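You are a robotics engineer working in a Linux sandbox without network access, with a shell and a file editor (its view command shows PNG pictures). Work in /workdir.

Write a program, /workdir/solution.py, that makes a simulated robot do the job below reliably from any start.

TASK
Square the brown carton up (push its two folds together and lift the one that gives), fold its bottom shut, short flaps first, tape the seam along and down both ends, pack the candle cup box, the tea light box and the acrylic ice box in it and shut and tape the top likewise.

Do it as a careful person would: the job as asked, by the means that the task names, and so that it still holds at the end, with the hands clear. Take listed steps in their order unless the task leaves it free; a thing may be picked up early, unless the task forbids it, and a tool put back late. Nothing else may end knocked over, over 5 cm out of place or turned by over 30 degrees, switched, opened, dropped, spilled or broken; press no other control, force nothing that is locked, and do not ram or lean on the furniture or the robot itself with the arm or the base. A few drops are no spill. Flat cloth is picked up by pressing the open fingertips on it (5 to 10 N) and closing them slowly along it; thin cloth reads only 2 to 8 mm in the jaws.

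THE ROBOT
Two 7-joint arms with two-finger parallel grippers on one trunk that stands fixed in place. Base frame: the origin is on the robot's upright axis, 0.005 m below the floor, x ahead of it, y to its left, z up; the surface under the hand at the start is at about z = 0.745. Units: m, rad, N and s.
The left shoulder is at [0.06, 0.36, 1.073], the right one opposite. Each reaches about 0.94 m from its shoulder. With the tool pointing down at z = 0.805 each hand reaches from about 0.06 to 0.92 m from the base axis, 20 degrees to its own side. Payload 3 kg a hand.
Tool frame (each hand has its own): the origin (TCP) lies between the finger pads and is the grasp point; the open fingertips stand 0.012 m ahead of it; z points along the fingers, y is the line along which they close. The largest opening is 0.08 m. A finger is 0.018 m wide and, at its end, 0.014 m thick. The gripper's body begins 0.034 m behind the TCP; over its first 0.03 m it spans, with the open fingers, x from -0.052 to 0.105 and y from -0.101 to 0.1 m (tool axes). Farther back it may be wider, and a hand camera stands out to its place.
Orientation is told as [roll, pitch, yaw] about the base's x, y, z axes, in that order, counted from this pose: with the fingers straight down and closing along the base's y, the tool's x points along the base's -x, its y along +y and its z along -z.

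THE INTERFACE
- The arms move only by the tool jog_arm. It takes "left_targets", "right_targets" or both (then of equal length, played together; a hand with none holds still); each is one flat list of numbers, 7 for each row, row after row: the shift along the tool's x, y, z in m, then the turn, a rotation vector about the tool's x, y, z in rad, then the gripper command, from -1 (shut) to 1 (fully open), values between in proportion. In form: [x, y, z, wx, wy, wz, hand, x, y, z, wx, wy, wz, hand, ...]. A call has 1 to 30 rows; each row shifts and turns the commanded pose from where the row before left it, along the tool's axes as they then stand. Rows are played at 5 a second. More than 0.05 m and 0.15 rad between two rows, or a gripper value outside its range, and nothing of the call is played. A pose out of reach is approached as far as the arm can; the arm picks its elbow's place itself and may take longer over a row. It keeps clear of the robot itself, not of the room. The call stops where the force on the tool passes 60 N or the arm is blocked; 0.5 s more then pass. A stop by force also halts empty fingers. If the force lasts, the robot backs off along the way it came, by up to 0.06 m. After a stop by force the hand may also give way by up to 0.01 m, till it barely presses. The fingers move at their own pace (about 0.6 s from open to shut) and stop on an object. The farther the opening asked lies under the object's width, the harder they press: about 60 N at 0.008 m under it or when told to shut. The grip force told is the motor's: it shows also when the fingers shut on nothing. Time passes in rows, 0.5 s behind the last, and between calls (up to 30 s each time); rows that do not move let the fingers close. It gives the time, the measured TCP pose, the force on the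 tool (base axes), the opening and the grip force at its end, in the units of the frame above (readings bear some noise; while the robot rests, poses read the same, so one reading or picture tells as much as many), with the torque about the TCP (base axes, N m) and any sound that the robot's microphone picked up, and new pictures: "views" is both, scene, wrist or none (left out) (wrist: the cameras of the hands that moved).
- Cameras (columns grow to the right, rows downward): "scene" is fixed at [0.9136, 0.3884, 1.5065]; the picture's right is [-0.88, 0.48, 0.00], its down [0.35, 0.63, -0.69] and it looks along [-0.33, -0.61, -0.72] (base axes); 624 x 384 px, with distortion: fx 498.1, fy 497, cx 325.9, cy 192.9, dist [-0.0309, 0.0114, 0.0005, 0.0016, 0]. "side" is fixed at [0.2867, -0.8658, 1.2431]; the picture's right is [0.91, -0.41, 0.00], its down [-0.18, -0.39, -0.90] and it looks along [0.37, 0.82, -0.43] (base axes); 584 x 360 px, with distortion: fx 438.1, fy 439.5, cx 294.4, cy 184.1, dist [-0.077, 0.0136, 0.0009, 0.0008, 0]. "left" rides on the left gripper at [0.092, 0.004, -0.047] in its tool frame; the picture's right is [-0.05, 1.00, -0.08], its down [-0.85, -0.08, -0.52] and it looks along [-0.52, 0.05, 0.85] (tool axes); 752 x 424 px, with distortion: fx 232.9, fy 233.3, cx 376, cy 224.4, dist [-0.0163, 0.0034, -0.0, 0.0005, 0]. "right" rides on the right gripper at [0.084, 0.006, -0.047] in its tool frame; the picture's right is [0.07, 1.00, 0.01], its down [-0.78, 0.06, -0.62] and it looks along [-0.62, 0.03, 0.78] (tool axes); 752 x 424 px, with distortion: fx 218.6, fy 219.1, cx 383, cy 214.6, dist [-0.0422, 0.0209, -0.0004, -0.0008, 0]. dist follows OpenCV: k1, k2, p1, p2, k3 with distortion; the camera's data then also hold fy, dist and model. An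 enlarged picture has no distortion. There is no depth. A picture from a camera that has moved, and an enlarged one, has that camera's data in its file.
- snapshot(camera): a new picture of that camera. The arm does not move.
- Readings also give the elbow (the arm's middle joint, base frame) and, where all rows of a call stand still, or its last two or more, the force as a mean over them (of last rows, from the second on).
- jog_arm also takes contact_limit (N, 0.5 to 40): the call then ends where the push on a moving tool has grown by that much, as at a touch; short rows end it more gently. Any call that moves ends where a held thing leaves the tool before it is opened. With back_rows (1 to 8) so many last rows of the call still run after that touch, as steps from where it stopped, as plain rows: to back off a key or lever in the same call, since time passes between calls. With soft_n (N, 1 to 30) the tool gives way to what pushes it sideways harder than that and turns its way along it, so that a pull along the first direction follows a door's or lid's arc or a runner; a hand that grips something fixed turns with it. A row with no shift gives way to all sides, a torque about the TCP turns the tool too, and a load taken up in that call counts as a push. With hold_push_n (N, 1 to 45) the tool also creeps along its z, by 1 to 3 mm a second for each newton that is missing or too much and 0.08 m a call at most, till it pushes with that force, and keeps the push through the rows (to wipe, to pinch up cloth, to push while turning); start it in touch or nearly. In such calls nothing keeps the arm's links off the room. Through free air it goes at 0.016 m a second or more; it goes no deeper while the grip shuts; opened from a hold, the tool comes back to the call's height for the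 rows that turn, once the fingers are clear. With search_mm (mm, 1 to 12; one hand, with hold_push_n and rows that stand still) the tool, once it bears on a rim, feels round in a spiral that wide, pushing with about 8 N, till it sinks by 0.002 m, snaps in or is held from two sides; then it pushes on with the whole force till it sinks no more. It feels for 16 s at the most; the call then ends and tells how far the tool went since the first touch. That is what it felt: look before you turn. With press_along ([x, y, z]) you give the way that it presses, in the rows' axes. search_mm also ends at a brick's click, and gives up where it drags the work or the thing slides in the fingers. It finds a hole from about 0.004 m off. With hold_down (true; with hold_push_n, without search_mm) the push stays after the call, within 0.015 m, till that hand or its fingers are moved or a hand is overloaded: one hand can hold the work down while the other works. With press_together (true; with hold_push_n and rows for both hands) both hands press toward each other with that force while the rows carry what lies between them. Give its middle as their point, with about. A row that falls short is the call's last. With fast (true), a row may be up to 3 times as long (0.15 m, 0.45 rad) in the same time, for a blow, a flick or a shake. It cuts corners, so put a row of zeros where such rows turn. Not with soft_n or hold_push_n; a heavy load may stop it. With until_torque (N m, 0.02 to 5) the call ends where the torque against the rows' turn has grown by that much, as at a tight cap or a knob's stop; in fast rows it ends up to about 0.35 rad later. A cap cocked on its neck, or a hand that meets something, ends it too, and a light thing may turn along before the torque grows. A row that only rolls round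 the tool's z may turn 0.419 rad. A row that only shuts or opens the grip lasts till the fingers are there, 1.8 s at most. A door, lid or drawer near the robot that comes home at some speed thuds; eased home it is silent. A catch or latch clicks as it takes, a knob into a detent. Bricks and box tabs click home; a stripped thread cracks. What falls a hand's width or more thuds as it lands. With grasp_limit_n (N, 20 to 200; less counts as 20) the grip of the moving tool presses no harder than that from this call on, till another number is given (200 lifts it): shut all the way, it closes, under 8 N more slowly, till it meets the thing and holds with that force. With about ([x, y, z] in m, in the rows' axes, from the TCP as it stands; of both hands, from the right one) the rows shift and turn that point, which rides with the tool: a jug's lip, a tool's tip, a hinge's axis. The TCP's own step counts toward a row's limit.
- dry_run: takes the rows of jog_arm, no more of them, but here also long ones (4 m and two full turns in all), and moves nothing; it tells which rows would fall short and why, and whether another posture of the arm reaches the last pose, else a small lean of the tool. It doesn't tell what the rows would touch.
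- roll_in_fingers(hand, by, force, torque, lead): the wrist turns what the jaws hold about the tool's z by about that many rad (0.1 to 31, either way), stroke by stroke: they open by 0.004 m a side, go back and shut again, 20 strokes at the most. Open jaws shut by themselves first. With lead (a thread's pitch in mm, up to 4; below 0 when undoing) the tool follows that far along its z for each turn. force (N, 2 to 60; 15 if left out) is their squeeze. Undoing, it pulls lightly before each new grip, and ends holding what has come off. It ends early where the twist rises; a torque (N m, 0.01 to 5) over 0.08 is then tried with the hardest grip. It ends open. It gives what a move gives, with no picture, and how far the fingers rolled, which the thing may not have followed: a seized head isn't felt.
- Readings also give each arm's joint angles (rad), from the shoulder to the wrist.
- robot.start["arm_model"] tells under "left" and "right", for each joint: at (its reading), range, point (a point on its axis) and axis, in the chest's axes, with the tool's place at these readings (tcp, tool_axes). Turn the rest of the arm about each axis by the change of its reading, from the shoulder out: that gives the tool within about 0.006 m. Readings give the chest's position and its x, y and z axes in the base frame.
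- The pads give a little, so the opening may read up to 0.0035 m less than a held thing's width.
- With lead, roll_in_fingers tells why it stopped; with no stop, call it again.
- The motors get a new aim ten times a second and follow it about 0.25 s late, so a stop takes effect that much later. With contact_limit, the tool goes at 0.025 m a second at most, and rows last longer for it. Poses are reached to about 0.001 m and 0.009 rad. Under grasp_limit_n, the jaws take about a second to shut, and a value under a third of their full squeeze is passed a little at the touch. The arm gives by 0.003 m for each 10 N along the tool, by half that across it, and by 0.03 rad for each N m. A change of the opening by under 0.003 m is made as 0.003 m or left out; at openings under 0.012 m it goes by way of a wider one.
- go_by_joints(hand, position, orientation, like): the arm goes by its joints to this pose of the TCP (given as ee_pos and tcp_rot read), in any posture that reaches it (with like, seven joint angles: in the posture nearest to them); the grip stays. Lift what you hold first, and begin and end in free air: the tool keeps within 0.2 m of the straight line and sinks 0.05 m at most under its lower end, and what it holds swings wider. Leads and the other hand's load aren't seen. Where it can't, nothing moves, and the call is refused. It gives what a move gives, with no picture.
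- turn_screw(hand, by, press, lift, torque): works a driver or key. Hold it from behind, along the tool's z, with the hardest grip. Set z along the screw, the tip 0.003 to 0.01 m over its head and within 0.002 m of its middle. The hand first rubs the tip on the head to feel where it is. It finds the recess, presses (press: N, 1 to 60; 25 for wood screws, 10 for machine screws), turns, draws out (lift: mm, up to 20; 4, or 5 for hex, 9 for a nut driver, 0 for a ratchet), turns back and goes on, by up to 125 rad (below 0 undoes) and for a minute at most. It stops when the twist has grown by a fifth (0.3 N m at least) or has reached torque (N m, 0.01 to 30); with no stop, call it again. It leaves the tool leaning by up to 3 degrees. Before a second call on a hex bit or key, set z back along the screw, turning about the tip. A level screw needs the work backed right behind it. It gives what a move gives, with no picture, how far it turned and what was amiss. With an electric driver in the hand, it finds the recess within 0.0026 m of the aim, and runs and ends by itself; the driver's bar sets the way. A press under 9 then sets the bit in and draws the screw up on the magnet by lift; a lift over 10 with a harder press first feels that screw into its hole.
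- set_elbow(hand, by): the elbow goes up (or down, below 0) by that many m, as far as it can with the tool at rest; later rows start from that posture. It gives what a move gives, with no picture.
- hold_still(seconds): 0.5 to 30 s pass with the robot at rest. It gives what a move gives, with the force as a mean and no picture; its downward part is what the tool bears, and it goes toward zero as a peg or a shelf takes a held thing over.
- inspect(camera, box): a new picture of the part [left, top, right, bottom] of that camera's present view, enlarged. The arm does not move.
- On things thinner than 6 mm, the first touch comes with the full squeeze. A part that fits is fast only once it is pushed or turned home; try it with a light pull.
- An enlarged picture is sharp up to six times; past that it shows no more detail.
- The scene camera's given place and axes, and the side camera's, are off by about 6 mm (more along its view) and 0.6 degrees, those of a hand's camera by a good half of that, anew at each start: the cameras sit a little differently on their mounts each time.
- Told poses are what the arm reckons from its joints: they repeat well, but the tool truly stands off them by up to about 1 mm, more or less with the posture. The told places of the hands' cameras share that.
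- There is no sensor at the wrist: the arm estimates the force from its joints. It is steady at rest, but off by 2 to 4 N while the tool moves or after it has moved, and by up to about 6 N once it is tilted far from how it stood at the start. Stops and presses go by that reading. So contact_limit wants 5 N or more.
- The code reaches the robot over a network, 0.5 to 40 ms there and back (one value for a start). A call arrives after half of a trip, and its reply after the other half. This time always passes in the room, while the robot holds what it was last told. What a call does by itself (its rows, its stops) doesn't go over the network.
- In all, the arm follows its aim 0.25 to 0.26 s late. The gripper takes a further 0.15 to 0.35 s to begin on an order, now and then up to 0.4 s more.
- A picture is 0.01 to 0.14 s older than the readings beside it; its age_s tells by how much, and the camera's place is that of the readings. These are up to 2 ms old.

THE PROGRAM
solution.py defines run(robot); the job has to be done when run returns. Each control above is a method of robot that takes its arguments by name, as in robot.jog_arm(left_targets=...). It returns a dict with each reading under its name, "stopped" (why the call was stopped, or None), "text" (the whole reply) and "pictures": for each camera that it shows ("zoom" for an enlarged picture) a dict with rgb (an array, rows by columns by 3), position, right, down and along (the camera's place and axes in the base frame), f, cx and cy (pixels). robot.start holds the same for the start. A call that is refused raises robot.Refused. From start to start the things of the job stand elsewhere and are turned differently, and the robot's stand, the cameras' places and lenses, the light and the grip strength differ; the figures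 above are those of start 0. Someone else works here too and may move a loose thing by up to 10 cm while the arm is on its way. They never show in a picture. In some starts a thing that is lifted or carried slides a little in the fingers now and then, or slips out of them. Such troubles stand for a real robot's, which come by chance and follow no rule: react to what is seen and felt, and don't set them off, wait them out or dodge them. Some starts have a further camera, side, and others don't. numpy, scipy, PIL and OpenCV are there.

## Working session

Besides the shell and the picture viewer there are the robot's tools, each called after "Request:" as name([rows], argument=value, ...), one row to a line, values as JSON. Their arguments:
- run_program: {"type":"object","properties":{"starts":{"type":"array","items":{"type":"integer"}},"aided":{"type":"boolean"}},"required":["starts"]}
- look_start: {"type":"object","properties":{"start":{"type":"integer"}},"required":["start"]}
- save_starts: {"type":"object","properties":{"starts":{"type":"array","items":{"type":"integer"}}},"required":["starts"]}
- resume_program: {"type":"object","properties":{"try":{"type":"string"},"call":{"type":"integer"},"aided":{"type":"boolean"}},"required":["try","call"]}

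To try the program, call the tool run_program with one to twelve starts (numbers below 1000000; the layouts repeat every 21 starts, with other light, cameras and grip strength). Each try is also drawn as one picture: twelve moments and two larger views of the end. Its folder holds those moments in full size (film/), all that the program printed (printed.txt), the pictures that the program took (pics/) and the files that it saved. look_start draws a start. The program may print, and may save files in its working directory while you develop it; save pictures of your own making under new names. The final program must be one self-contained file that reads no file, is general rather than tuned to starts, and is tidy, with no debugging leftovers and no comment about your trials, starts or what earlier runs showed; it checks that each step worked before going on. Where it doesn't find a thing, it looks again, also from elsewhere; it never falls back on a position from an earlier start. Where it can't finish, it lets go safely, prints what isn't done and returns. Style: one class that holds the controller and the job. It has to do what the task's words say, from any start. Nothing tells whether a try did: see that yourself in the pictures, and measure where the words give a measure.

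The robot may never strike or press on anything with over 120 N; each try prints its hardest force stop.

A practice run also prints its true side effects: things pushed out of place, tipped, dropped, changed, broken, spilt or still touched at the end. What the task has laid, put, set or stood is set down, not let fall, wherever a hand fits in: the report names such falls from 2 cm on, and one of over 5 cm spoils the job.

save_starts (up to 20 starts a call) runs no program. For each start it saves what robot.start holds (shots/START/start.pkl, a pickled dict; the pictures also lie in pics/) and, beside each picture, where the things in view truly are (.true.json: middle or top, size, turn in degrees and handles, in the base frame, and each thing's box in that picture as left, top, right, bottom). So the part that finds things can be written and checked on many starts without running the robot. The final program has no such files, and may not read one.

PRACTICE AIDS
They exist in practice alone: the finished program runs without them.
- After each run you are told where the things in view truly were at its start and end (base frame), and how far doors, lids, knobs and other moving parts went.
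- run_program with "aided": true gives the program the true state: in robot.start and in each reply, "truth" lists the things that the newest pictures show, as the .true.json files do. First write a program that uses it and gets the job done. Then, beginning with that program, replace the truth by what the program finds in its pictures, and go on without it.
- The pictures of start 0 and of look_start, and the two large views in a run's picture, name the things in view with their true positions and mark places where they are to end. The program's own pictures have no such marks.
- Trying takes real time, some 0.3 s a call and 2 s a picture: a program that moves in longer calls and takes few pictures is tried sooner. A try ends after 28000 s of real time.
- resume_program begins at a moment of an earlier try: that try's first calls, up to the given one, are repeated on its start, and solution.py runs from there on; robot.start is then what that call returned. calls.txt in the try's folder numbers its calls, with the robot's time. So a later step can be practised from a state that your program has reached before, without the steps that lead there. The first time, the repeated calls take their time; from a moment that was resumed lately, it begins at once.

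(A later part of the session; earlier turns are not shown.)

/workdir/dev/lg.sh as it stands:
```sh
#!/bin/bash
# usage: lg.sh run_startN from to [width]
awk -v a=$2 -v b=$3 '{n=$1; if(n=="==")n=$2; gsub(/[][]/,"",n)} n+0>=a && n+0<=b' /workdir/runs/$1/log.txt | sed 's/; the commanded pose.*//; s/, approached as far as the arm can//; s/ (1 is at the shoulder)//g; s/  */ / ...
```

```bash
cd /workdir && cat src/h_tape.py
```

```text
    # ------------------------------------------------------------------ tape

    def hold_down(self, along, axes, opening, depth):
        """Presses the left fingertips on the long flaps, so that they lie shut."""
        pose = touching(self.carton.middle + seam(self.carton) * along + UP * TO_SHUT_FACE, UP, axes), axes, jaws(opening)
        if self.holding_down:
            self.travel({"left": raised(pose, 0.07)})
        else:
            self.approach(self.carton, {"left": raised(pose, 0.07)})
        self.move({"left": raised(pose, 0.005)}, speed=0.05)
        self.move({"left": raised(pose, -depth)}, speed=0.02)
        self.holding_down = True
        self.log("holding")

    def roll(self, *places, speed=0.04):
        """Brings the gun's roller through places: along the seam, over the carton's middle, and the gun's slope."""
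        way = []
        for place in places:
            count = int(abs(place[2] - self.roller[2]) / 5) + 1
            way += [self.holding(rolling(self.carton, *step)) for step in np.linspace(self.roller, place, count + 1)[1:]]
            self.roller = np.array(place)
        self.follow({"right": way + way[-1:] * 2}, speed=speed, spin=0.45)
        self.log("roll")

    def roller_place(self):
        position, axes = self.pose("right")
        offset = position + axes @ (self.load.offset + self.load.axes @ ROLLER) - self.carton.middle
        return np.array([offset @ seam(self.carton), offset[2]])

    def give(self, normal, slope):
        """How far the roller yields to 1 N from a surface whose normal is given in the section."""
        lever = np.cross(rolling(self.carton, 0, 0, slope).frame @ ROLLER, seam(self.carton) * normal[0] + UP * normal[1])
        return 0.00015 + 0.03 * lever @ lever

    def feel(self, place, normal):
        """Presses the roller on a surface expected at `place`. Returns by how much that stands out farther."""
        direction = seam(self.carton) * normal[0] + UP * normal[1]
        step = np.r_[normal, 0] * self.give(normal, place[2]) * ROLLING_FORCE
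        free = self.force("right") @ direction
        for attempt in range(1, 7):
            self.roll(place - step * attempt, speed=0.02)
            if self.force("right") @ direction - free > 0.6 * ROLLING_FORCE:
                return (self.roller_place() - place[:2]) @ normal
        raise RuntimeError("the roller does not meet the carton")

    def straighten_gun(self):
        """The left hand looks at the hanging gun, and pushes it straight where it has drooped in the right one's fingers."""
        load, ahead, (position, axes) = self.load, seam(self.carton), self.aim["right"]
        for _ in range(3):
            self.travel({"left": (self.carton.middle - ahead * 0.04 + UP * 0.34, lean(-ahead, 45), OPEN)})
            self.look_at_load("left", (0, 7, 14, 21))
            if load.axes[2, 0] < sin(2.5):
                return
            load.axes, tool = DOWN, lean(axes[:, 2], 70)
            pose = touching(position + axes @ (load.offset + DOWN @ SIDE_PLATE - UP * 0.005), axes[:, 2], tool), tool, jaws(0.014)
            before, away = ((pose[0] + axes[:, 2] * distance, *pose[1:]) for distance in (0.08, 0.16))
            self.follow({"left": [raised(away, 0.1), before]})
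            self.follow({"left": [pose] * 3}, speed=0.04)
            self.log("straightened")
            self.follow({"left": [before, raised(away, 0.1)]})
        raise RuntimeError("the tape gun does not sit straight")

    def tape_far_end(self):
        self.roll((0.118, 0.007, 10))
        far = 0.1085 + self.feel((0.1085, 0.007, 10), (1, 0))
        pressed = far - ROLLING_FORCE * self.give((1, 0), 10)
        self.roll((pressed, 0.048, 10))
        self.roll((pressed, 0.066, 10), (far - 0.018, 0.069, 10))
        return far

    def tape_seam(self, far):
        """Rolls along the seam, while the left hand changes from its near end to its far one."""
        left = sides(self.carton, True)["left"]
        top = 0.0638 + self.feel((far - 0.02, 0.0638, 10), (0, 1))
        places = [(along, top - 1.2 * ROLLING_FORCE * self.give((0, 1), slope), slope)
                  for along, slope in ((0.06, 10), (-0.005, 10), (-0.025, -5), (-0.045, -18), (-0.065, -32), (-0.085, -45))]
        self.roll(*places[:2])
        self.shift(["left"], UP * 0.06, speed=0.1)
        self.move({"left": (self.aim["left"][0] + left * 0.2 + UP * 0.03, lean(left, 15), jaws(0.028))})
        self.roll(*places[2:])
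        self.hold_down(0.06, lean(left, 15), 0.028, 0.005)

    def tape_near_end(self):
        """Rolls down the near wall and tips the gun till its blade cuts the tape."""
        self.roll((-0.097, 0.061, -52), (-0.117, 0.064, -62), (-0.117, 0.041, -65), speed=0.025)
        pressed = -0.1085 - self.feel((-0.1085, 0.041, -65), (-1, 0)) + ROLLING_FORCE * self.give((-1, 0), -65)
        self.roll((pressed, 0.005, -65))
        for slope in range(-54, -11, 6):
            self.roll((pressed, 0.005, slope))
            if "snap" in self.reading["text"]:
                break
        self.roll((-0.13, 0.01, slope))

    def tape(self):
        """Lays one strip up the far end, along the seam and down the near end."""
        carton = self.carton
        self.clear_away(self.gun, self.work.whole_room)
        self.restore_carton()
        self.take(self.gun, [self.gun])
        self.home("right")
        self.roller = 0.14, 0.12, 10
        aside = np.array([0.6, -0.3, self.table + 0.36]), self.holding(rolling(carton, 0, 0, -70))[1]
        self.follow({"right": [aside, self.holding(rolling(carton, *self.roller))]})
        self.straighten_gun()
        self.hold_down(-0.07, lean(-seam(carton), 20), 0.074, 0.007)
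        self.roll(self.roller, (0.14, 0.007, 10), speed=0.15)
        self.settle(["right"])
        self.aim["right"] = self.pose("right")
        self.tape_seam(self.tape_far_end())
        self.tape_near_end()
        self.holding_down = False
        self.shift(["left"], UP * 0.08, speed=0.1)
        self.home("left")
        self.roll((-0.13, 0.15, -10), speed=0.15)
        self.move({"right": aside})
        self.home("right")
        carton.folds[:] = 90
        self.set_down(changed(self.gun))
        self.find_carton()
        require(min(carton.folds[1::2]) > 62, "the tape does not hold the flaps")
```

```bash
cd /workdir && dev/lg.sh 110_start76 262 336 170; rm -f runs/110_start76/calls_full.txt; head -420 runs/110_start76/log.txt > tmp/l76 && mv tmp/l76 runs/110_start76/log.txt
```

```text
264 approach: tape gun off [ 1. 0. -0.] yaw -0.3 | there off [ 1. 2. -0.] yaw -0.2 | gain 0.00 support 0.61
269 load: tape gun off [-0. -1. -5.] yaw 0.2 pitch -2.7 shift [ 0.4 -0. 4.6] support 0.52 gap 0.0220 36 N
273 lowered: [ 0.001 -0.0002 -0.0002] L[-0.9 -1.8 0.1] R[-0.2 -0.4 -0.4] | 
278 approach: carton off [-1. 1. -0.] yaw 0.3 ang 89.3 | there off [-0. 1. -0.] yaw 0.3 ang 89.2 | gain 0.00 support 0.57
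284 clasped: 19.2979 L[ 2.9 13.8 -4.8] R[-0.3 -7.3 -2.4] | th 89.3 bb=31 fb=43 rb=85 mid [0.609 0.055 0.873] yaw -179.8
288 found: carton off [-1. 1. 0.] yaw -0.0 ang 89.4 support 0.50 twist right 0.70
288 carton: off [-1. 1. 0.] yaw -0.0 ang 89.4 folds [85. 30. 85. 44.] || th 89.2 bb=31 fb=43 lb=87 rb=85 mid [ 0.608 -0.016 0.859] yaw 179.9
292 approach: tape gun off [-0. 0. -0.] yaw -0.3 | there off [-0. -1. -0.] yaw -0.1 | gain 0.00 support 0.66
299 load: tape gun off [-49. -18. 36.] yaw -0.4 pitch -0.2 shift [-3.4 0. -0.8] support 0.72 gap 0.0220 36 N
301 approach: carton off [-1. 1. -0.] yaw -0.0 ang 89.4 | there off [-0. 0. -0.] yaw -0.1 ang 89.6 | gain 0.00 support 0.54 twist left 1.02
305 holding: L[ 1.7 0.4 10.8] R[-0.4 1.2 -5.4] | th 89.6 bb=90 fb=50 lb=90 rb=90 mid [ 0.607 -0.046 0.86 ] yaw -176.9
306 roll: [ 0.14 0.007 10. ] [0.1385 0.0086] R[-1. 1.6 -4.8] L[ 1.9 0.1 10. ]
308 roll: [ 0.118 0.007 10. ] [0.1179 0.0067] R[-0.2 1.2 -4.8] L[2.1 0. 9.9]
309 roll: [ 0.1033 0.007 10. ] [0.1085 0.0066] R[ 4.5 1.1 -4.9] L[-1.1 -0.3 10.1]
310 roll: [ 0.1033 0.048 10. ] [0.1049 0.0493] R[ 2.4 1.7 -2.7] L[-1.3 -0.4 10.1]
311 roll: [ 0.0905 0.069 10. ] [0.0928 0.0675] R[ 0. 1.2 -6.4] L[-0.8 -0.6 11.3]
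312 roll: [ 0.0885 0.0624 10. ] [0.0894 0.0622] R[-0.8 1.6 -4.7] L[-0.5 -0.6 11.1]
313 roll: [ 0.0885 0.0611 10. ] [0.0893 0.0604] R[-0.6 1.5 -4.9] L[-0.5 -0.6 11. ]
314 roll: [ 0.0885 0.0597 10. ] [0.0893 0.0599] R[-0.6 1.7 -4.8] L[-0.5 -0.5 11.1]
315 roll: [ 0.0885 0.0584 10. ] [0.0888 0.0585] R[-0.4 1.8 -3.4] L[-0.5 -0.6 11.1]
316 roll: [-0.005 0.0569 10. ] [0.0052 0.0606] R[ 8.5 2.8 10. ] L[-5.4 -1.2 13. ]
320 roll: [ -0.085 0.0556 -45. ] [-0.0843 0.0551] R[-0.1 2.1 -2.3] L[-0.8 -1.1 -1.5]
325 holding: L[-0.2 0. -1.3] R[-0.8 1.6 -3. ] | th 90.6 bb=82 fb=39 lb=89 rb=89 mid [ 0.476 -0.08 0.86 ] yaw -130.5
326 roll: [ -0.117 0.041 -65. ] [-0.1132 0.0465] R[-1.4 2.4 3.4] L[ 0.4 -0.7 -1.4]
327 roll: [ -0.1061 0.041 -65. ] [-0.1032 0.0457] R[-1.5 1.5 2.1] L[ 0.4 -0.6 -1.4]
328 roll: [ -0.1036 0.041 -65. ] [-0.1003 0.0459] R[-1.8 1.4 2.6] L[ 0.8 -1.1 -0.7]
329 roll: [ -0.1012 0.041 -65. ] [-0.098 0.046] R[-2.4 1.7 2.9] L[ 0.8 -1.5 -0.9]
330 roll: [ -0.0988 0.041 -65. ] [-0.0958 0.0456] R[-2. 1.9 2.4] L[ 0.8 -1.5 -0.9]
331 roll: [ -0.0963 0.041 -65. ] [-0.0927 0.0456] R[-1.6 2.3 1.9] L[-0.1 -0.8 -0.8]
332 roll: [ -0.0939 0.041 -65. ] [-0.0908 0.0459] R[-1.8 2.1 1.7] L[ 1.1 -0.1 -1. ]
334 trouble: L[ 1.1 -0.1 -1. ] R[-1.8 2.1 1.7] | th 91.0 bb=79 fb=30 lb=93 rb=89 mid [ 0.49 -0.099 0.86 ] yaw -112.7
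```

```bash
cd /workdir && dev/lg.sh 110_start89 454 526 170
```

```text
454 found: carton off [-2. 1. 1.] yaw 0.3 ang 92.4 support 0.57 twist right 0.81
454 carton: off [-1. 1. 1.] yaw 0.3 ang 92.0 folds [85. 40. 85. 49.] || th 88.1 bt=40 ft=47 lt=88 rt=88 mid [ 0.56 -0.004 0.802] yaw -179.2
== 454 step 27 fold_last_flap t=1134
458 found: tape gun off [1. 1. 1.] yaw 0.1 support 0.89 twist right 0.82
462 approach: tape gun off [1. 1. 1.] yaw 0.1 | there off [ 1. -0. 1.] yaw -0.1 | gain 0.00 support 0.63 twist right 0.66
469 load: tape gun off [-48. -18. 36.] yaw -2.9 pitch 0.3 shift [-3.5 -0. -0.3] support 0.73 gap 0.0220 27 N
471 approach: carton off [-1. 1. 1.] yaw 0.3 ang 92.0 | there off [ 1. -1. 1.] yaw 0.0 ang 94.0 | gain 0.01 support 0.45 twist left 0.70 twist right 0.69
475 holding: L[-4.8 -2. 18. ] R[ 2.9 -2.4 -6.7] | th 88.1 fb=90 bt=88 ft=87 lt=90 rt=90 mid [ 0.56 -0.003 0.802] yaw -179.4
476 roll: [ 0.14 0.007 10. ] [0.1379 0.0091] R[ 2. -3.4 -6.6] L[-4.7 -1.9 17. ]
478 roll: [ 0.118 0.007 10. ] [0.1188 0.0061] R[ 3.4 -3.5 -5.8] L[-4.4 -1.9 16.9]
 [479] ['heard: rip']
479 roll: [ 0.1033 0.007 10. ] [0.1102 0.0057] R[ 7.8 -2.5 -7.4] L[-6. 0. 15.9]
480 roll: [ 0.105 0.048 10. ] [0.1063 0.0474] R[ 4.7 -3. -5.1] L[-6. -0.1 15.3]
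481 roll: [ 0.0922 0.069 10. ] [0.0932 0.0686] R[ 3.2 -3.4 -6.6] L[-3.9 -1.3 15.4]
482 roll: [ 0.0902 0.0624 10. ] [0.0911 0.062 ] R[ 3.2 -4.4 -6. ] L[-4. -1.4 15.4]
483 roll: [ 0.0902 0.0611 10. ] [0.0909 0.0608] R[ 3. -4.5 -6. ] L[-3.8 -1.1 15.6]
484 roll: [ 0.0902 0.0597 10. ] [0.0908 0.0591] R[ 3.1 -4.2 -5.7] L[-4. -1.3 15.2]
485 roll: [ 0.0902 0.0584 10. ] [0.0911 0.0583] R[ 4. -4.3 -6.1] L[-3.8 -1.6 15.1]
486 roll: [ 0.0902 0.057 10. ] [0.0903 0.0576] R[ 4.2 -4. -4.3] L[-3.7 -1.7 14. ]
 [487] ['heard: rip']
487 roll: [ 0.0902 0.0557 10. ] [0.0893 0.0576] R[ 4.7 -3.9 -0.2] L[-3.4 -1.8 13.7]
 [488] ['heard: rip, rip']
488 roll: [-0.005 0.056 10. ] [-0.0066 0.0571] R[ 3.2 -1.7 1.7] L[-3.4 -1.8 13.6]
 [491] ['heard: rip, rip, rip, rip']
 [492] ['heard: rip']
492 roll: [ -0.085 0.0547 -45. ] [-0.0801 0.0587] R[ 3.3 -3.2 3.3] L[-1.8 1.2 0.1]
497 holding: L[-4.5 1.9 8.7] R[ 2.6 -3. 2.5] | th 88.1 fb=90 bt=90 ft=90 lt=90 rt=90 mid [ 0.56 -0.003 0.802] yaw -179.6
498 roll: [ -0.117 0.041 -65. ] [-0.1171 0.0408] R[ 2.4 -3.2 -6.4] L[-2.2 -0.2 8.3]
499 roll: [ -0.1061 0.041 -65. ] [-0.1063 0.04 ] R[ 2.3 -3.8 -6.7] L[-2.6 0.5 8.5]
500 roll: [ -0.1036 0.041 -65. ] [-0.1042 0.0401] R[ 2.3 -3.6 -7. ] L[-2.9 0.5 8.4]
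501 roll: [ -0.1012 0.041 -65. ] [-0.1032 0.0385] R[-0.2 -3.7 -6.9] L[0.7 0.3 6.6]
 [502] ['heard: rip']
502 roll: [ -0.0988 0.041 -65. ] [-0.102 0.0384] R[-2.5 -3.6 -5.9] L[2.9 1.4 6.6]
 [503] ['heard: rip']
503 roll: [ -0.0996 0.005 -65. ] [-0.1009 0.0034] R[ 1. -3. -7.] L[-0.9 2.7 6.7]
 [504] ['heard: rip']
504 roll: [ -0.0996 0.005 -54. ] [-0.102 0.0027] R[-0.9 -4.2 -5.7] L[-1.1 2.5 7. ]
505 roll: [ -0.0996 0.005 -48. ] [-0.1021 0.0031] R[-1.4 -3.4 -6.7] L[1. 2.2 6.8]
 [506] ['heard: snap']
506 roll: [ -0.0996 0.005 -42. ] [-0.1027 0.0023] R[-1.6 -2.8 -7. ] L[0.4 1.9 8.1]
507 roll: [ -0.13 0.01 -42. ] [-0.1301 0.0091] R[ 2. -3. -5.8] L[-3.3 0.6 10.1]
510 roll: [ -0.13 0.15 -10. ] [-0.1289 0.1491] R[ 2.6 -2.7 -7.3] L[-1.4 1.9 1.4]
514 load: tape gun off [ 1. 8. -3.] yaw 0.3 pitch -0.9 shift [-3.8 0. 3.2] support 0.38 gap 0.0220 27 N
518 lowered: [ 0.0006 0.0004 -0.001 ] L[-2.3 -1.3 3.5] R[ 0. -0.1 -3.6] | th 88.1 fb=90 ft=90 lt=90 mid [ 0.561 -0.002 0.802] yaw 179.5
523 found: carton off [-0. 1. 1.] yaw 0.6 ang 92.3 support 0.51 twist right 0.84
523 carton: off [-1. 1. 1.] yaw 0.0 ang 93.2 folds [46. 51. 90. 90.] || th 88.1 bt=90 ft=90 rt=90 mid [ 0.561 -0.002 0.802] yaw 179.4
525 trouble: L[-2.3 0.2 2.4] R[ 0.4 -0.4 0.1] | th 88.1 bt=90 ft=90 rt=90 mid [ 0.561 -0.002 0.802] yaw 179.4
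```

```bash
cd /workdir && dev/lg.sh 110_start100 360 434 150 | cut -d'|' -f1; grep -h " closed" runs/110_start100/log.txt | tr '\n' ' '; echo; dev/lg.sh 110_start90 33 58 150 | cut -d'|' -f1; for r in runs/110_*; do echo -n "$(basename $r): "; grep -h " closed" $r/log.txt | sed 's/.*closed: //; s/  */ /g; s/\[ */[/' | tr '\n' ' '; echo; done
```

```text
362 found: acrylic ice box off [-1. 0. -0.] yaw -1.3 support 0.82
365 approach: acrylic ice box off [-1. 0. -0.] yaw -1.3 
 [368] ['stopped in row 4 (right hand): the held thing left the tool
370 trouble: L[1.9 0.4 2.1] R[-0.4 0.7 1.1] 
376 found: carton off [-1. -1. 1.] yaw -0.3 ang 90.3 support 0.58
376 carton: off [-1. -1. 1.] yaw -0.3 ang 90.3 folds [-51. -51. -51. -48.] 
379 found: acrylic ice box off [-2. -1. -0.] yaw -2.5 support 0.82
382 approach: acrylic ice box off [-76. -39. -0.] yaw -5.5 
384 trouble: L[ 0.6 0.5 -0.3] R[0.4 0.3 1.5] 
389 found: carton off [-1. -1. 1.] yaw -0.3 ang 90.3 support 0.57
389 carton: off [-1. -1. 1.] yaw -0.3 ang 90.3 folds [-49. -51. -52. -48.] 
392 found: acrylic ice box off [-2. 0. -0.] yaw -2.2 support 0.79
395 approach: acrylic ice box off [-2. 0. -0.] yaw -2.2 
398 closed: [-1.5 1. 5.8]
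 [399] ['stopped in row 4 (right hand): the held thing left the tool
401 trouble: L[1.3 2.1 0.1] R[ 0.7 -0.5 0.5] 
407 load: acrylic ice box off [-1. 1. -2.] yaw -0.4 pitch -0.6 shift [-0.4 -0. 1.5] support 0.68 gap 0.0495 6 N
411 lowered: [ 0.0002 0.0001 -0.0015] L[0.5 2.3 0.5] R[ 1.9 -0.1 1. ] 
417 found: carton off [-1. -1. 1.] yaw -0.3 ang 90.4 support 0.57
417 carton: off [-1. -1. 1.] yaw -0.3 ang 90.4 folds [-49. -51. -52. -48.] 
420 found: acrylic ice box off [-1. 0. -0.] yaw -1.9 support 0.86
423 approach: acrylic ice box off [-1. 0. -0.] yaw -1.9 
426 closed: [-1.5 1. 4.9]
 [427] ['stopped in row 1 (right hand): the held thing left the tool
429 trouble: L[1.7 0.8 0.1] R[ 1.2 0.1 -1.4] 
 [434] ['stopped in row 10 (right hand): the held thing left the tool
21 closed: [-1.   0.5  3.2] 40 closed: [-1.4  0.9  4.4] 59 closed: [-1.5  1.2  5.7] 321 closed: [-1.   0.5  2.4] 344 closed: [-1.1  0.7  2.9] 398 closed: [-1.5  1.   5.8] 426 closed: [-1.5  1.   4.9] 
33 found: tea light box off [-0. 1. 1.] yaw -0.3 support 0.95
36 approach: tea light box off [-0. 1. 1.] yaw -0.3 
 [39] ['stopped in row 4 (right hand): the held thing left the tool
41 trouble: L[ 0.4 0.6 -0.3] R[-1.9 0.2 1.6] 
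46 found: carton off [ 0. 1. -0.] yaw 0.2 ang 2.0 support 0.49 twist right 0.66
46 work: [ 0.56 -0.016 0. ] {True: 0, False: -80} []
48 found: tea light box off [-1. 0. 1.] yaw -0.3 support 0.94 twist right 0.65
51 approach: tea light box off [-1. 0. 1.] yaw -0.3 
54 closed: [-1.2 0.9 4.5]
57 load: tea light box off [ 1. 1. -4.] yaw -0.2 pitch -0.3 shift [-1.1 -0. 3.9] support 0.74 gap 0.0417 5 N
110_start100: [-1. 0.5 3.2] [-1.4 0.9 4.4] [-1.5 1.2 5.7] [-1. 0.5 2.4] [-1.1 0.7 2.9] [-1.5 1. 5.8] [-1.5 1. 4.9] 
110_start101: [-1.4 1.1 5.2] [-1.1 1. 3.4] [-1.3 1.2 5.1] [-1. 0.7 3.2] [-1.1 1. 3.5] [-1.3 1.1 4.7] 
110_start102: [-1.4 1.2 5.2] [-1. 0.8 5. ] [-1.2 1.2 6.2] [-1. 0.8 4.6] [-1. 0.8 5.3] [-1.2 1.2 6.8] 
110_start50: [-0.9 0.2 1.5] [-1.1 0.6 1.4] [-1. 0.6 1.7] [-0.9 0.2 1.6] [-1.1 0.6 2.2] [-1.5 0.6 2.7] [-1. 1. 2.7] 
110_start76: [-1. 0.4 1.5] [-1. 0.5 1.5] [-1. 0.7 2.1] 
110_start78: [-1. 0.6 3. ] [-1. 0.6 3.4] [-1. 0.6 3.5] [-1. 0.5 2.9] [-1.5 0.9 4.1] [-1. 0.6 3.1] [-1.4 0.8 4.9] [-1. 0.8 4.7] 
110_start84: [-1.1 0.5 2.4] [-1. 0.5 2.9] 
110_start85: [-1. 0.8 3.1] [-1.1 0.9 2.9] [-1.2 1.1 3.7] [-1. 0.7 3.1] [-1.1 0.9 3. ] [-1.2 1.2 4.7] 
110_start89: [-1.4 1.2 2.8] [-1.3 1.1 3.5] [-1.2 1.1 3.2] [-1.1 0.9 1.9] [-1.3 1.1 3.2] [-1.2 1.4 4.6] 
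110_start90: [-1. 0.9 3.5] [-1.2 0.9 4.5] [-1.4 1.5 6.2] [-1. 0.9 4.1] [-0.9 0.6 3.9] [-1.1 0.9 5.1] 
110_start95: [-1. 0.7 2.9] [-0.9 0.7 3. ] [-1.3 1.1 4.7] [-1. 0.7 2.7] [-0.9 0.7 3.6] [-1.3 1.5 5.2] 
110_start98: [-1.1 1. 2.9] [-1. 0.8 2.7] [-1.1 1.3 3.4] [-1.1 1. 3. ] [-1. 0.8 3.1] [-1.1 1. 3.6] 
```

```bash
cd /workdir && ls && wc -l src/*.py && cat dev/mk.sh && cat dev/retry.py && cat src/x_aid.py
```

```text
__pycache__
crop.py
data
dev
mont.py
old
pics
runs
shots
show.py
solution.py
src
start0
tmp
   217 src/a_head.py
   357 src/a_image.py
   222 src/a_poses.py
   141 src/b_motion.py
   124 src/c_look.py
   150 src/d_plan.py
   204 src/e_handle.py
    79 src/f_open.py
   174 src/g_flaps.py
   121 src/h_tape.py
    61 src/j_job.py
   113 src/x_aid.py
  1963 total
#!/bin/bash
# usage: mk.sh test.py [run call]
cd /workdir; cat src/[a-w]_*.py src/x_aid.py "$1" > solution.py
if [ -n "$2" ]; then python3 -c "
import sys,zlib,base64,glob
f=glob.glob('runs/$2/**/state_$3.pkl',recursive=True)[0]
print('BASE=$3;STATE=%r'%base64.b64encode(zlib.compress(open(f,'rb').read())))" >> solution.py; else echo "BASE=0;STATE=None" >> solution.py; fi
python3 -m py_compile solution.py

def run(robot):
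    guarded(begin(robot, True))
import pickle, os, sys, traceback, zlib, base64
np.set_printoptions(precision=4, suppress=True, linewidth=200)


class Counter:
    def __init__(s, robot, base):
        s.robot, s.n, s.start, s.Refused, s.truth = robot, base, robot.start, robot.Refused, {}
        s.take(robot.start)
    def take(s, o):
        t = o.get('truth') or []
        t = {x['name']: x for x in (t.get('things', []) if isinstance(t, dict) else t)}
        if o.get('pictures') or 'last' not in s.__dict__: s.last = t; s.truth.update(t)
        return o
    def __getattr__(s, k):
        def call(**kw):
            o = s.take(getattr(s.robot, k)(**kw))
            s.n += 1
            if k == 'jog_arm':
                odd = [l[:160] for l in o['text'].split('\n') if not l.startswith(('time', 'left_', 'right_', 'chest', 'left joints allow', 'right joints allow', 'stops so far'))]
                odd = [l[:28] if 'as much as was asked' in l else l for l in odd if 'icture' not in l]
                if odd: say('  [%d]' % s.n, odd, *[np.round(o[h + '_joint angles'], 1) for h in HANDS if 'reach' in o['text'] and h + ' hand out' in o['text']])
            return o
        return call


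def panel_centres(th, fl):
    w = np.array([np.cos(th), 0, np.sin(th)]); S, T, N = np.eye(3); m = np.array([np.sin(th), 0, -np.cos(th)])
    o = N * 0.00175; W = {'front': (o, N, 0.0503), 'back': (o + w * WIDTH, -N, 0.0503), 'left': (o - S * LENGTH / 2 + w * WIDTH / 2, m, 0.046), 'right': (o + S * LENGTH / 2 + w * WIDTH / 2, -m, 0.046)}
    out = {}
    for k, (c, i, h) in W.items():
        out['brown carton' if k == 'front' else 'brown carton %s wall' % k] = c - i * 0.00175
        for e, sg in (('top', 1), ('bottom', -1)):
            n = 'brown carton %s %s flap' % (k, e); a = np.radians(fl.get(n, 0))
            out[n] = c + T * sg * (h + 0.0342 * np.cos(a)) + i * (0.0342 * np.sin(a) - 0.00175)
    return out


class Aided(CartonJob):
    snaps = True
    def true_state(s, cams=('scene', 'side')):
        r = s.robot
        if cams: r.truth = {k: v for k, v in r.truth.items() if 'carton' not in k}
        for c in cams:
            try: r.snapshot(camera=c)
            except r.Refused: pass
        t = r.truth if cams else r.last; fl = {k: v['now'] for k, v in t.items() if 'flap' in k}
        th = [t[k]['now'] for k in ('brown carton left wall', 'brown carton right wall') if k in t] + [180 - t[k]['now'] for k in ('brown carton back wall',) if k in t]
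        th = np.radians((th + [88.88])[0]); M = panel_centres(th, fl); K = [k for k in M if k in t]
        if len(K) < 3: return None
        A = np.array([M[k] for k in K]); B = np.array([t[k]['centre'] for k in K])
        R = Rotation.align_vectors(B - B.mean(0), A - A.mean(0))[0].as_matrix(); o = B.mean(0) - R @ A.mean(0)
        mid = o + R @ (np.array([np.cos(th), 0, np.sin(th)]) * WIDTH / 2 + [0, 0, 0.00175])
        return SimpleNamespace(middle=mid, R=R, origin=o + R[:, 2] * 0.00175, angle=np.degrees(th), flaps=fl, yaw=bearing(R[:, 0]))
    def told(s, c):
        return '' if c is None else 'th %.1f %s mid %s yaw %.1f T %s' % (c.angle, ' '.join('%s%s=%.0f' % (k.split()[2][0], k.split()[3][0], v) for k, v in sorted(c.flaps.items(), key=lambda a: a[0].split()[3] + a[0]) if abs(v) > 2), np.round(c.middle, 3), c.yaw, np.round(c.R[:, 1], 2))
    def off(s, i):
        if i.name == 'carton':
            c = s.true_state(())
            if c is None: return 'at %s %.1f ang %.1f' % (np.round(i.middle, 3), i.yaw, i.angle)
            return 'off %s yaw %.1f ang %.1f' % (np.round((i.middle - (c.origin if i.lying else c.middle)) * 1000), wrap(i.yaw - c.yaw, 180), i.angle)
        t = s.robot.last.get('red tape gun' if i.name == 'tape gun' else i.name)
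        if not t: return 'at %s %.1f' % (np.round(i.middle, 3), i.yaw)
        m = np.array(t['centre']) - (i.name == 'tape gun') * (heading(t['yaw']) * 0.037 + heading(t['yaw'] + 90) * 0.0168)
        return 'off %s yaw %.1f' % (np.round((i.middle - m) * 1000), wrap(bearing(axes_of(i)[:, 0]) - t['yaw'], 180))
    def log(s, tag, *a):
        if tag == 'approach': txt = '%s %s | there %s | gain %.2f support %.2f' % (a[0].name, s.off(a[0]), s.off(a[1]), a[3], a[4])
        elif tag == 'found': txt = '%s %s support %.2f' % (a[0].name, s.off(a[0]), a[1])
        elif tag == 'load': txt = '%s %s pitch %.1f shift %s support %.2f gap %.4f %.0f N' % (a[0].name, s.off(a[0]), a[0].pitch, np.round(1000 * (s.pose(s.load.hand)[1].T @ (a[0].middle - s.pose(s.load.hand)[0]) - s.load.offset), 1), a[1], s.gap(s.load.hand), s.reading[s.load.hand + '_finger_force'])
        elif tag == 'carton': txt = '%s folds %s || %s' % (s.off(s.carton), np.round(s.carton.folds), s.told(s.true_state(())))
        elif tag == 'closed': txt = str(np.round(a, 1))
        elif tag == 'work': txt = '%s %s %s' % (s.work.place, s.work.yaws, np.round(a, 2))
        elif tag == 'roll': txt = '%s %s R%s L%s' % (np.round(s.roller, 4), s.roller_place(), s.force('right'), s.force('left'))
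        else: txt = '%s L%s R%s | %s' % (' '.join(str(np.round(x, 4)) for x in a), s.force('left'), s.force('right'), s.told(s.true_state()) if s.snaps else '')
        say('%d %s: %s' % (s.robot.n, tag, txt), *['twist %s %.2f' % (h, s.twist(h)) for h in HANDS if s.twist(h) > 0.6 and tag in ('found', 'approach', 'trouble')])
    def look(s, hands=HANDS):
        views = CartonJob.look(s, hands)
        pics = [{**v.picture, 'hand': h, 'rgb': cv2.imencode('.png', v.picture['rgb'])[1]} for v, h in zip(views, hands)]
        if s.work: pickle.dump(dict(pics=pics, truth=s.robot.last, state=s.state()), open('look_%d.pkl' % s.robot.n, 'wb'))
        return views
    def state(s):
        return {k: v for k, v in s.__dict__.items() if k not in ('robot', 'reading', 'skip', 'until')}
    done, skip, until = 0, 0, 99
    def insist(s, step, *a):
        if s.skip: s.skip -= 1; return
        if s.done >= s.until: raise RuntimeError('until')
        CartonJob.insist(s, step, *a); s.done += 1
        pickle.dump(s.state(), open('state_%d.pkl' % s.robot.n, 'wb'))
        say('== %d step %d %s t=%.0f' % (s.robot.n, s.done, step.__name__, s.reading['time']))
    def recover(s):
        say('TROUBLE ' + ' < '.join('%s:%d' % (f.name, f.lineno) for f in traceback.extract_tb(sys.exc_info()[2])[:0:-1]), sys.exc_info()[1])
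        if not s.robot.retry: raise RuntimeError('no retry')
        CartonJob.recover(s)


def say(*a):
    with open('log.txt', 'a') as f: print(*a, file=f)


def begin(robot, retry=False):
    j = Aided(Counter(robot, BASE)); j.robot.retry = retry; j.snaps = bool(robot.start.get('truth')) or BASE > 0
    if STATE: j.__dict__.update(pickle.loads(zlib.decompress(base64.b64decode(STATE)))); j.skip = j.done
    return j
def zoom(s, cam, P, rad):
    pic = s.robot.snapshot(camera=cam)['pictures'][cam]; d = P - pic['position']; z = d @ pic['along']
    u, v, r = pic['cx'] + pic['f'] * (d @ pic['right']) / z, pic['cy'] + pic['f'] * (d @ pic['down']) / z, rad / z * pic['f']
    H, W = pic['rgb'].shape[:2]
    s.robot.inspect(camera=cam, box=[int(max(0, u - r * W / H)), int(max(0, v - r)), int(min(W, u + r * W / H)), int(min(H, v + r))])
_print = print
def print(*a, **k):
    if not (a and isinstance(a[0], str) and a[0] == 'Trouble:'): _print(*a, **k)
def guarded(job):
    try: job.run()
    except Exception as e: say('CRASH', traceback.format_exc()); print('CRASH', repr(e))
```

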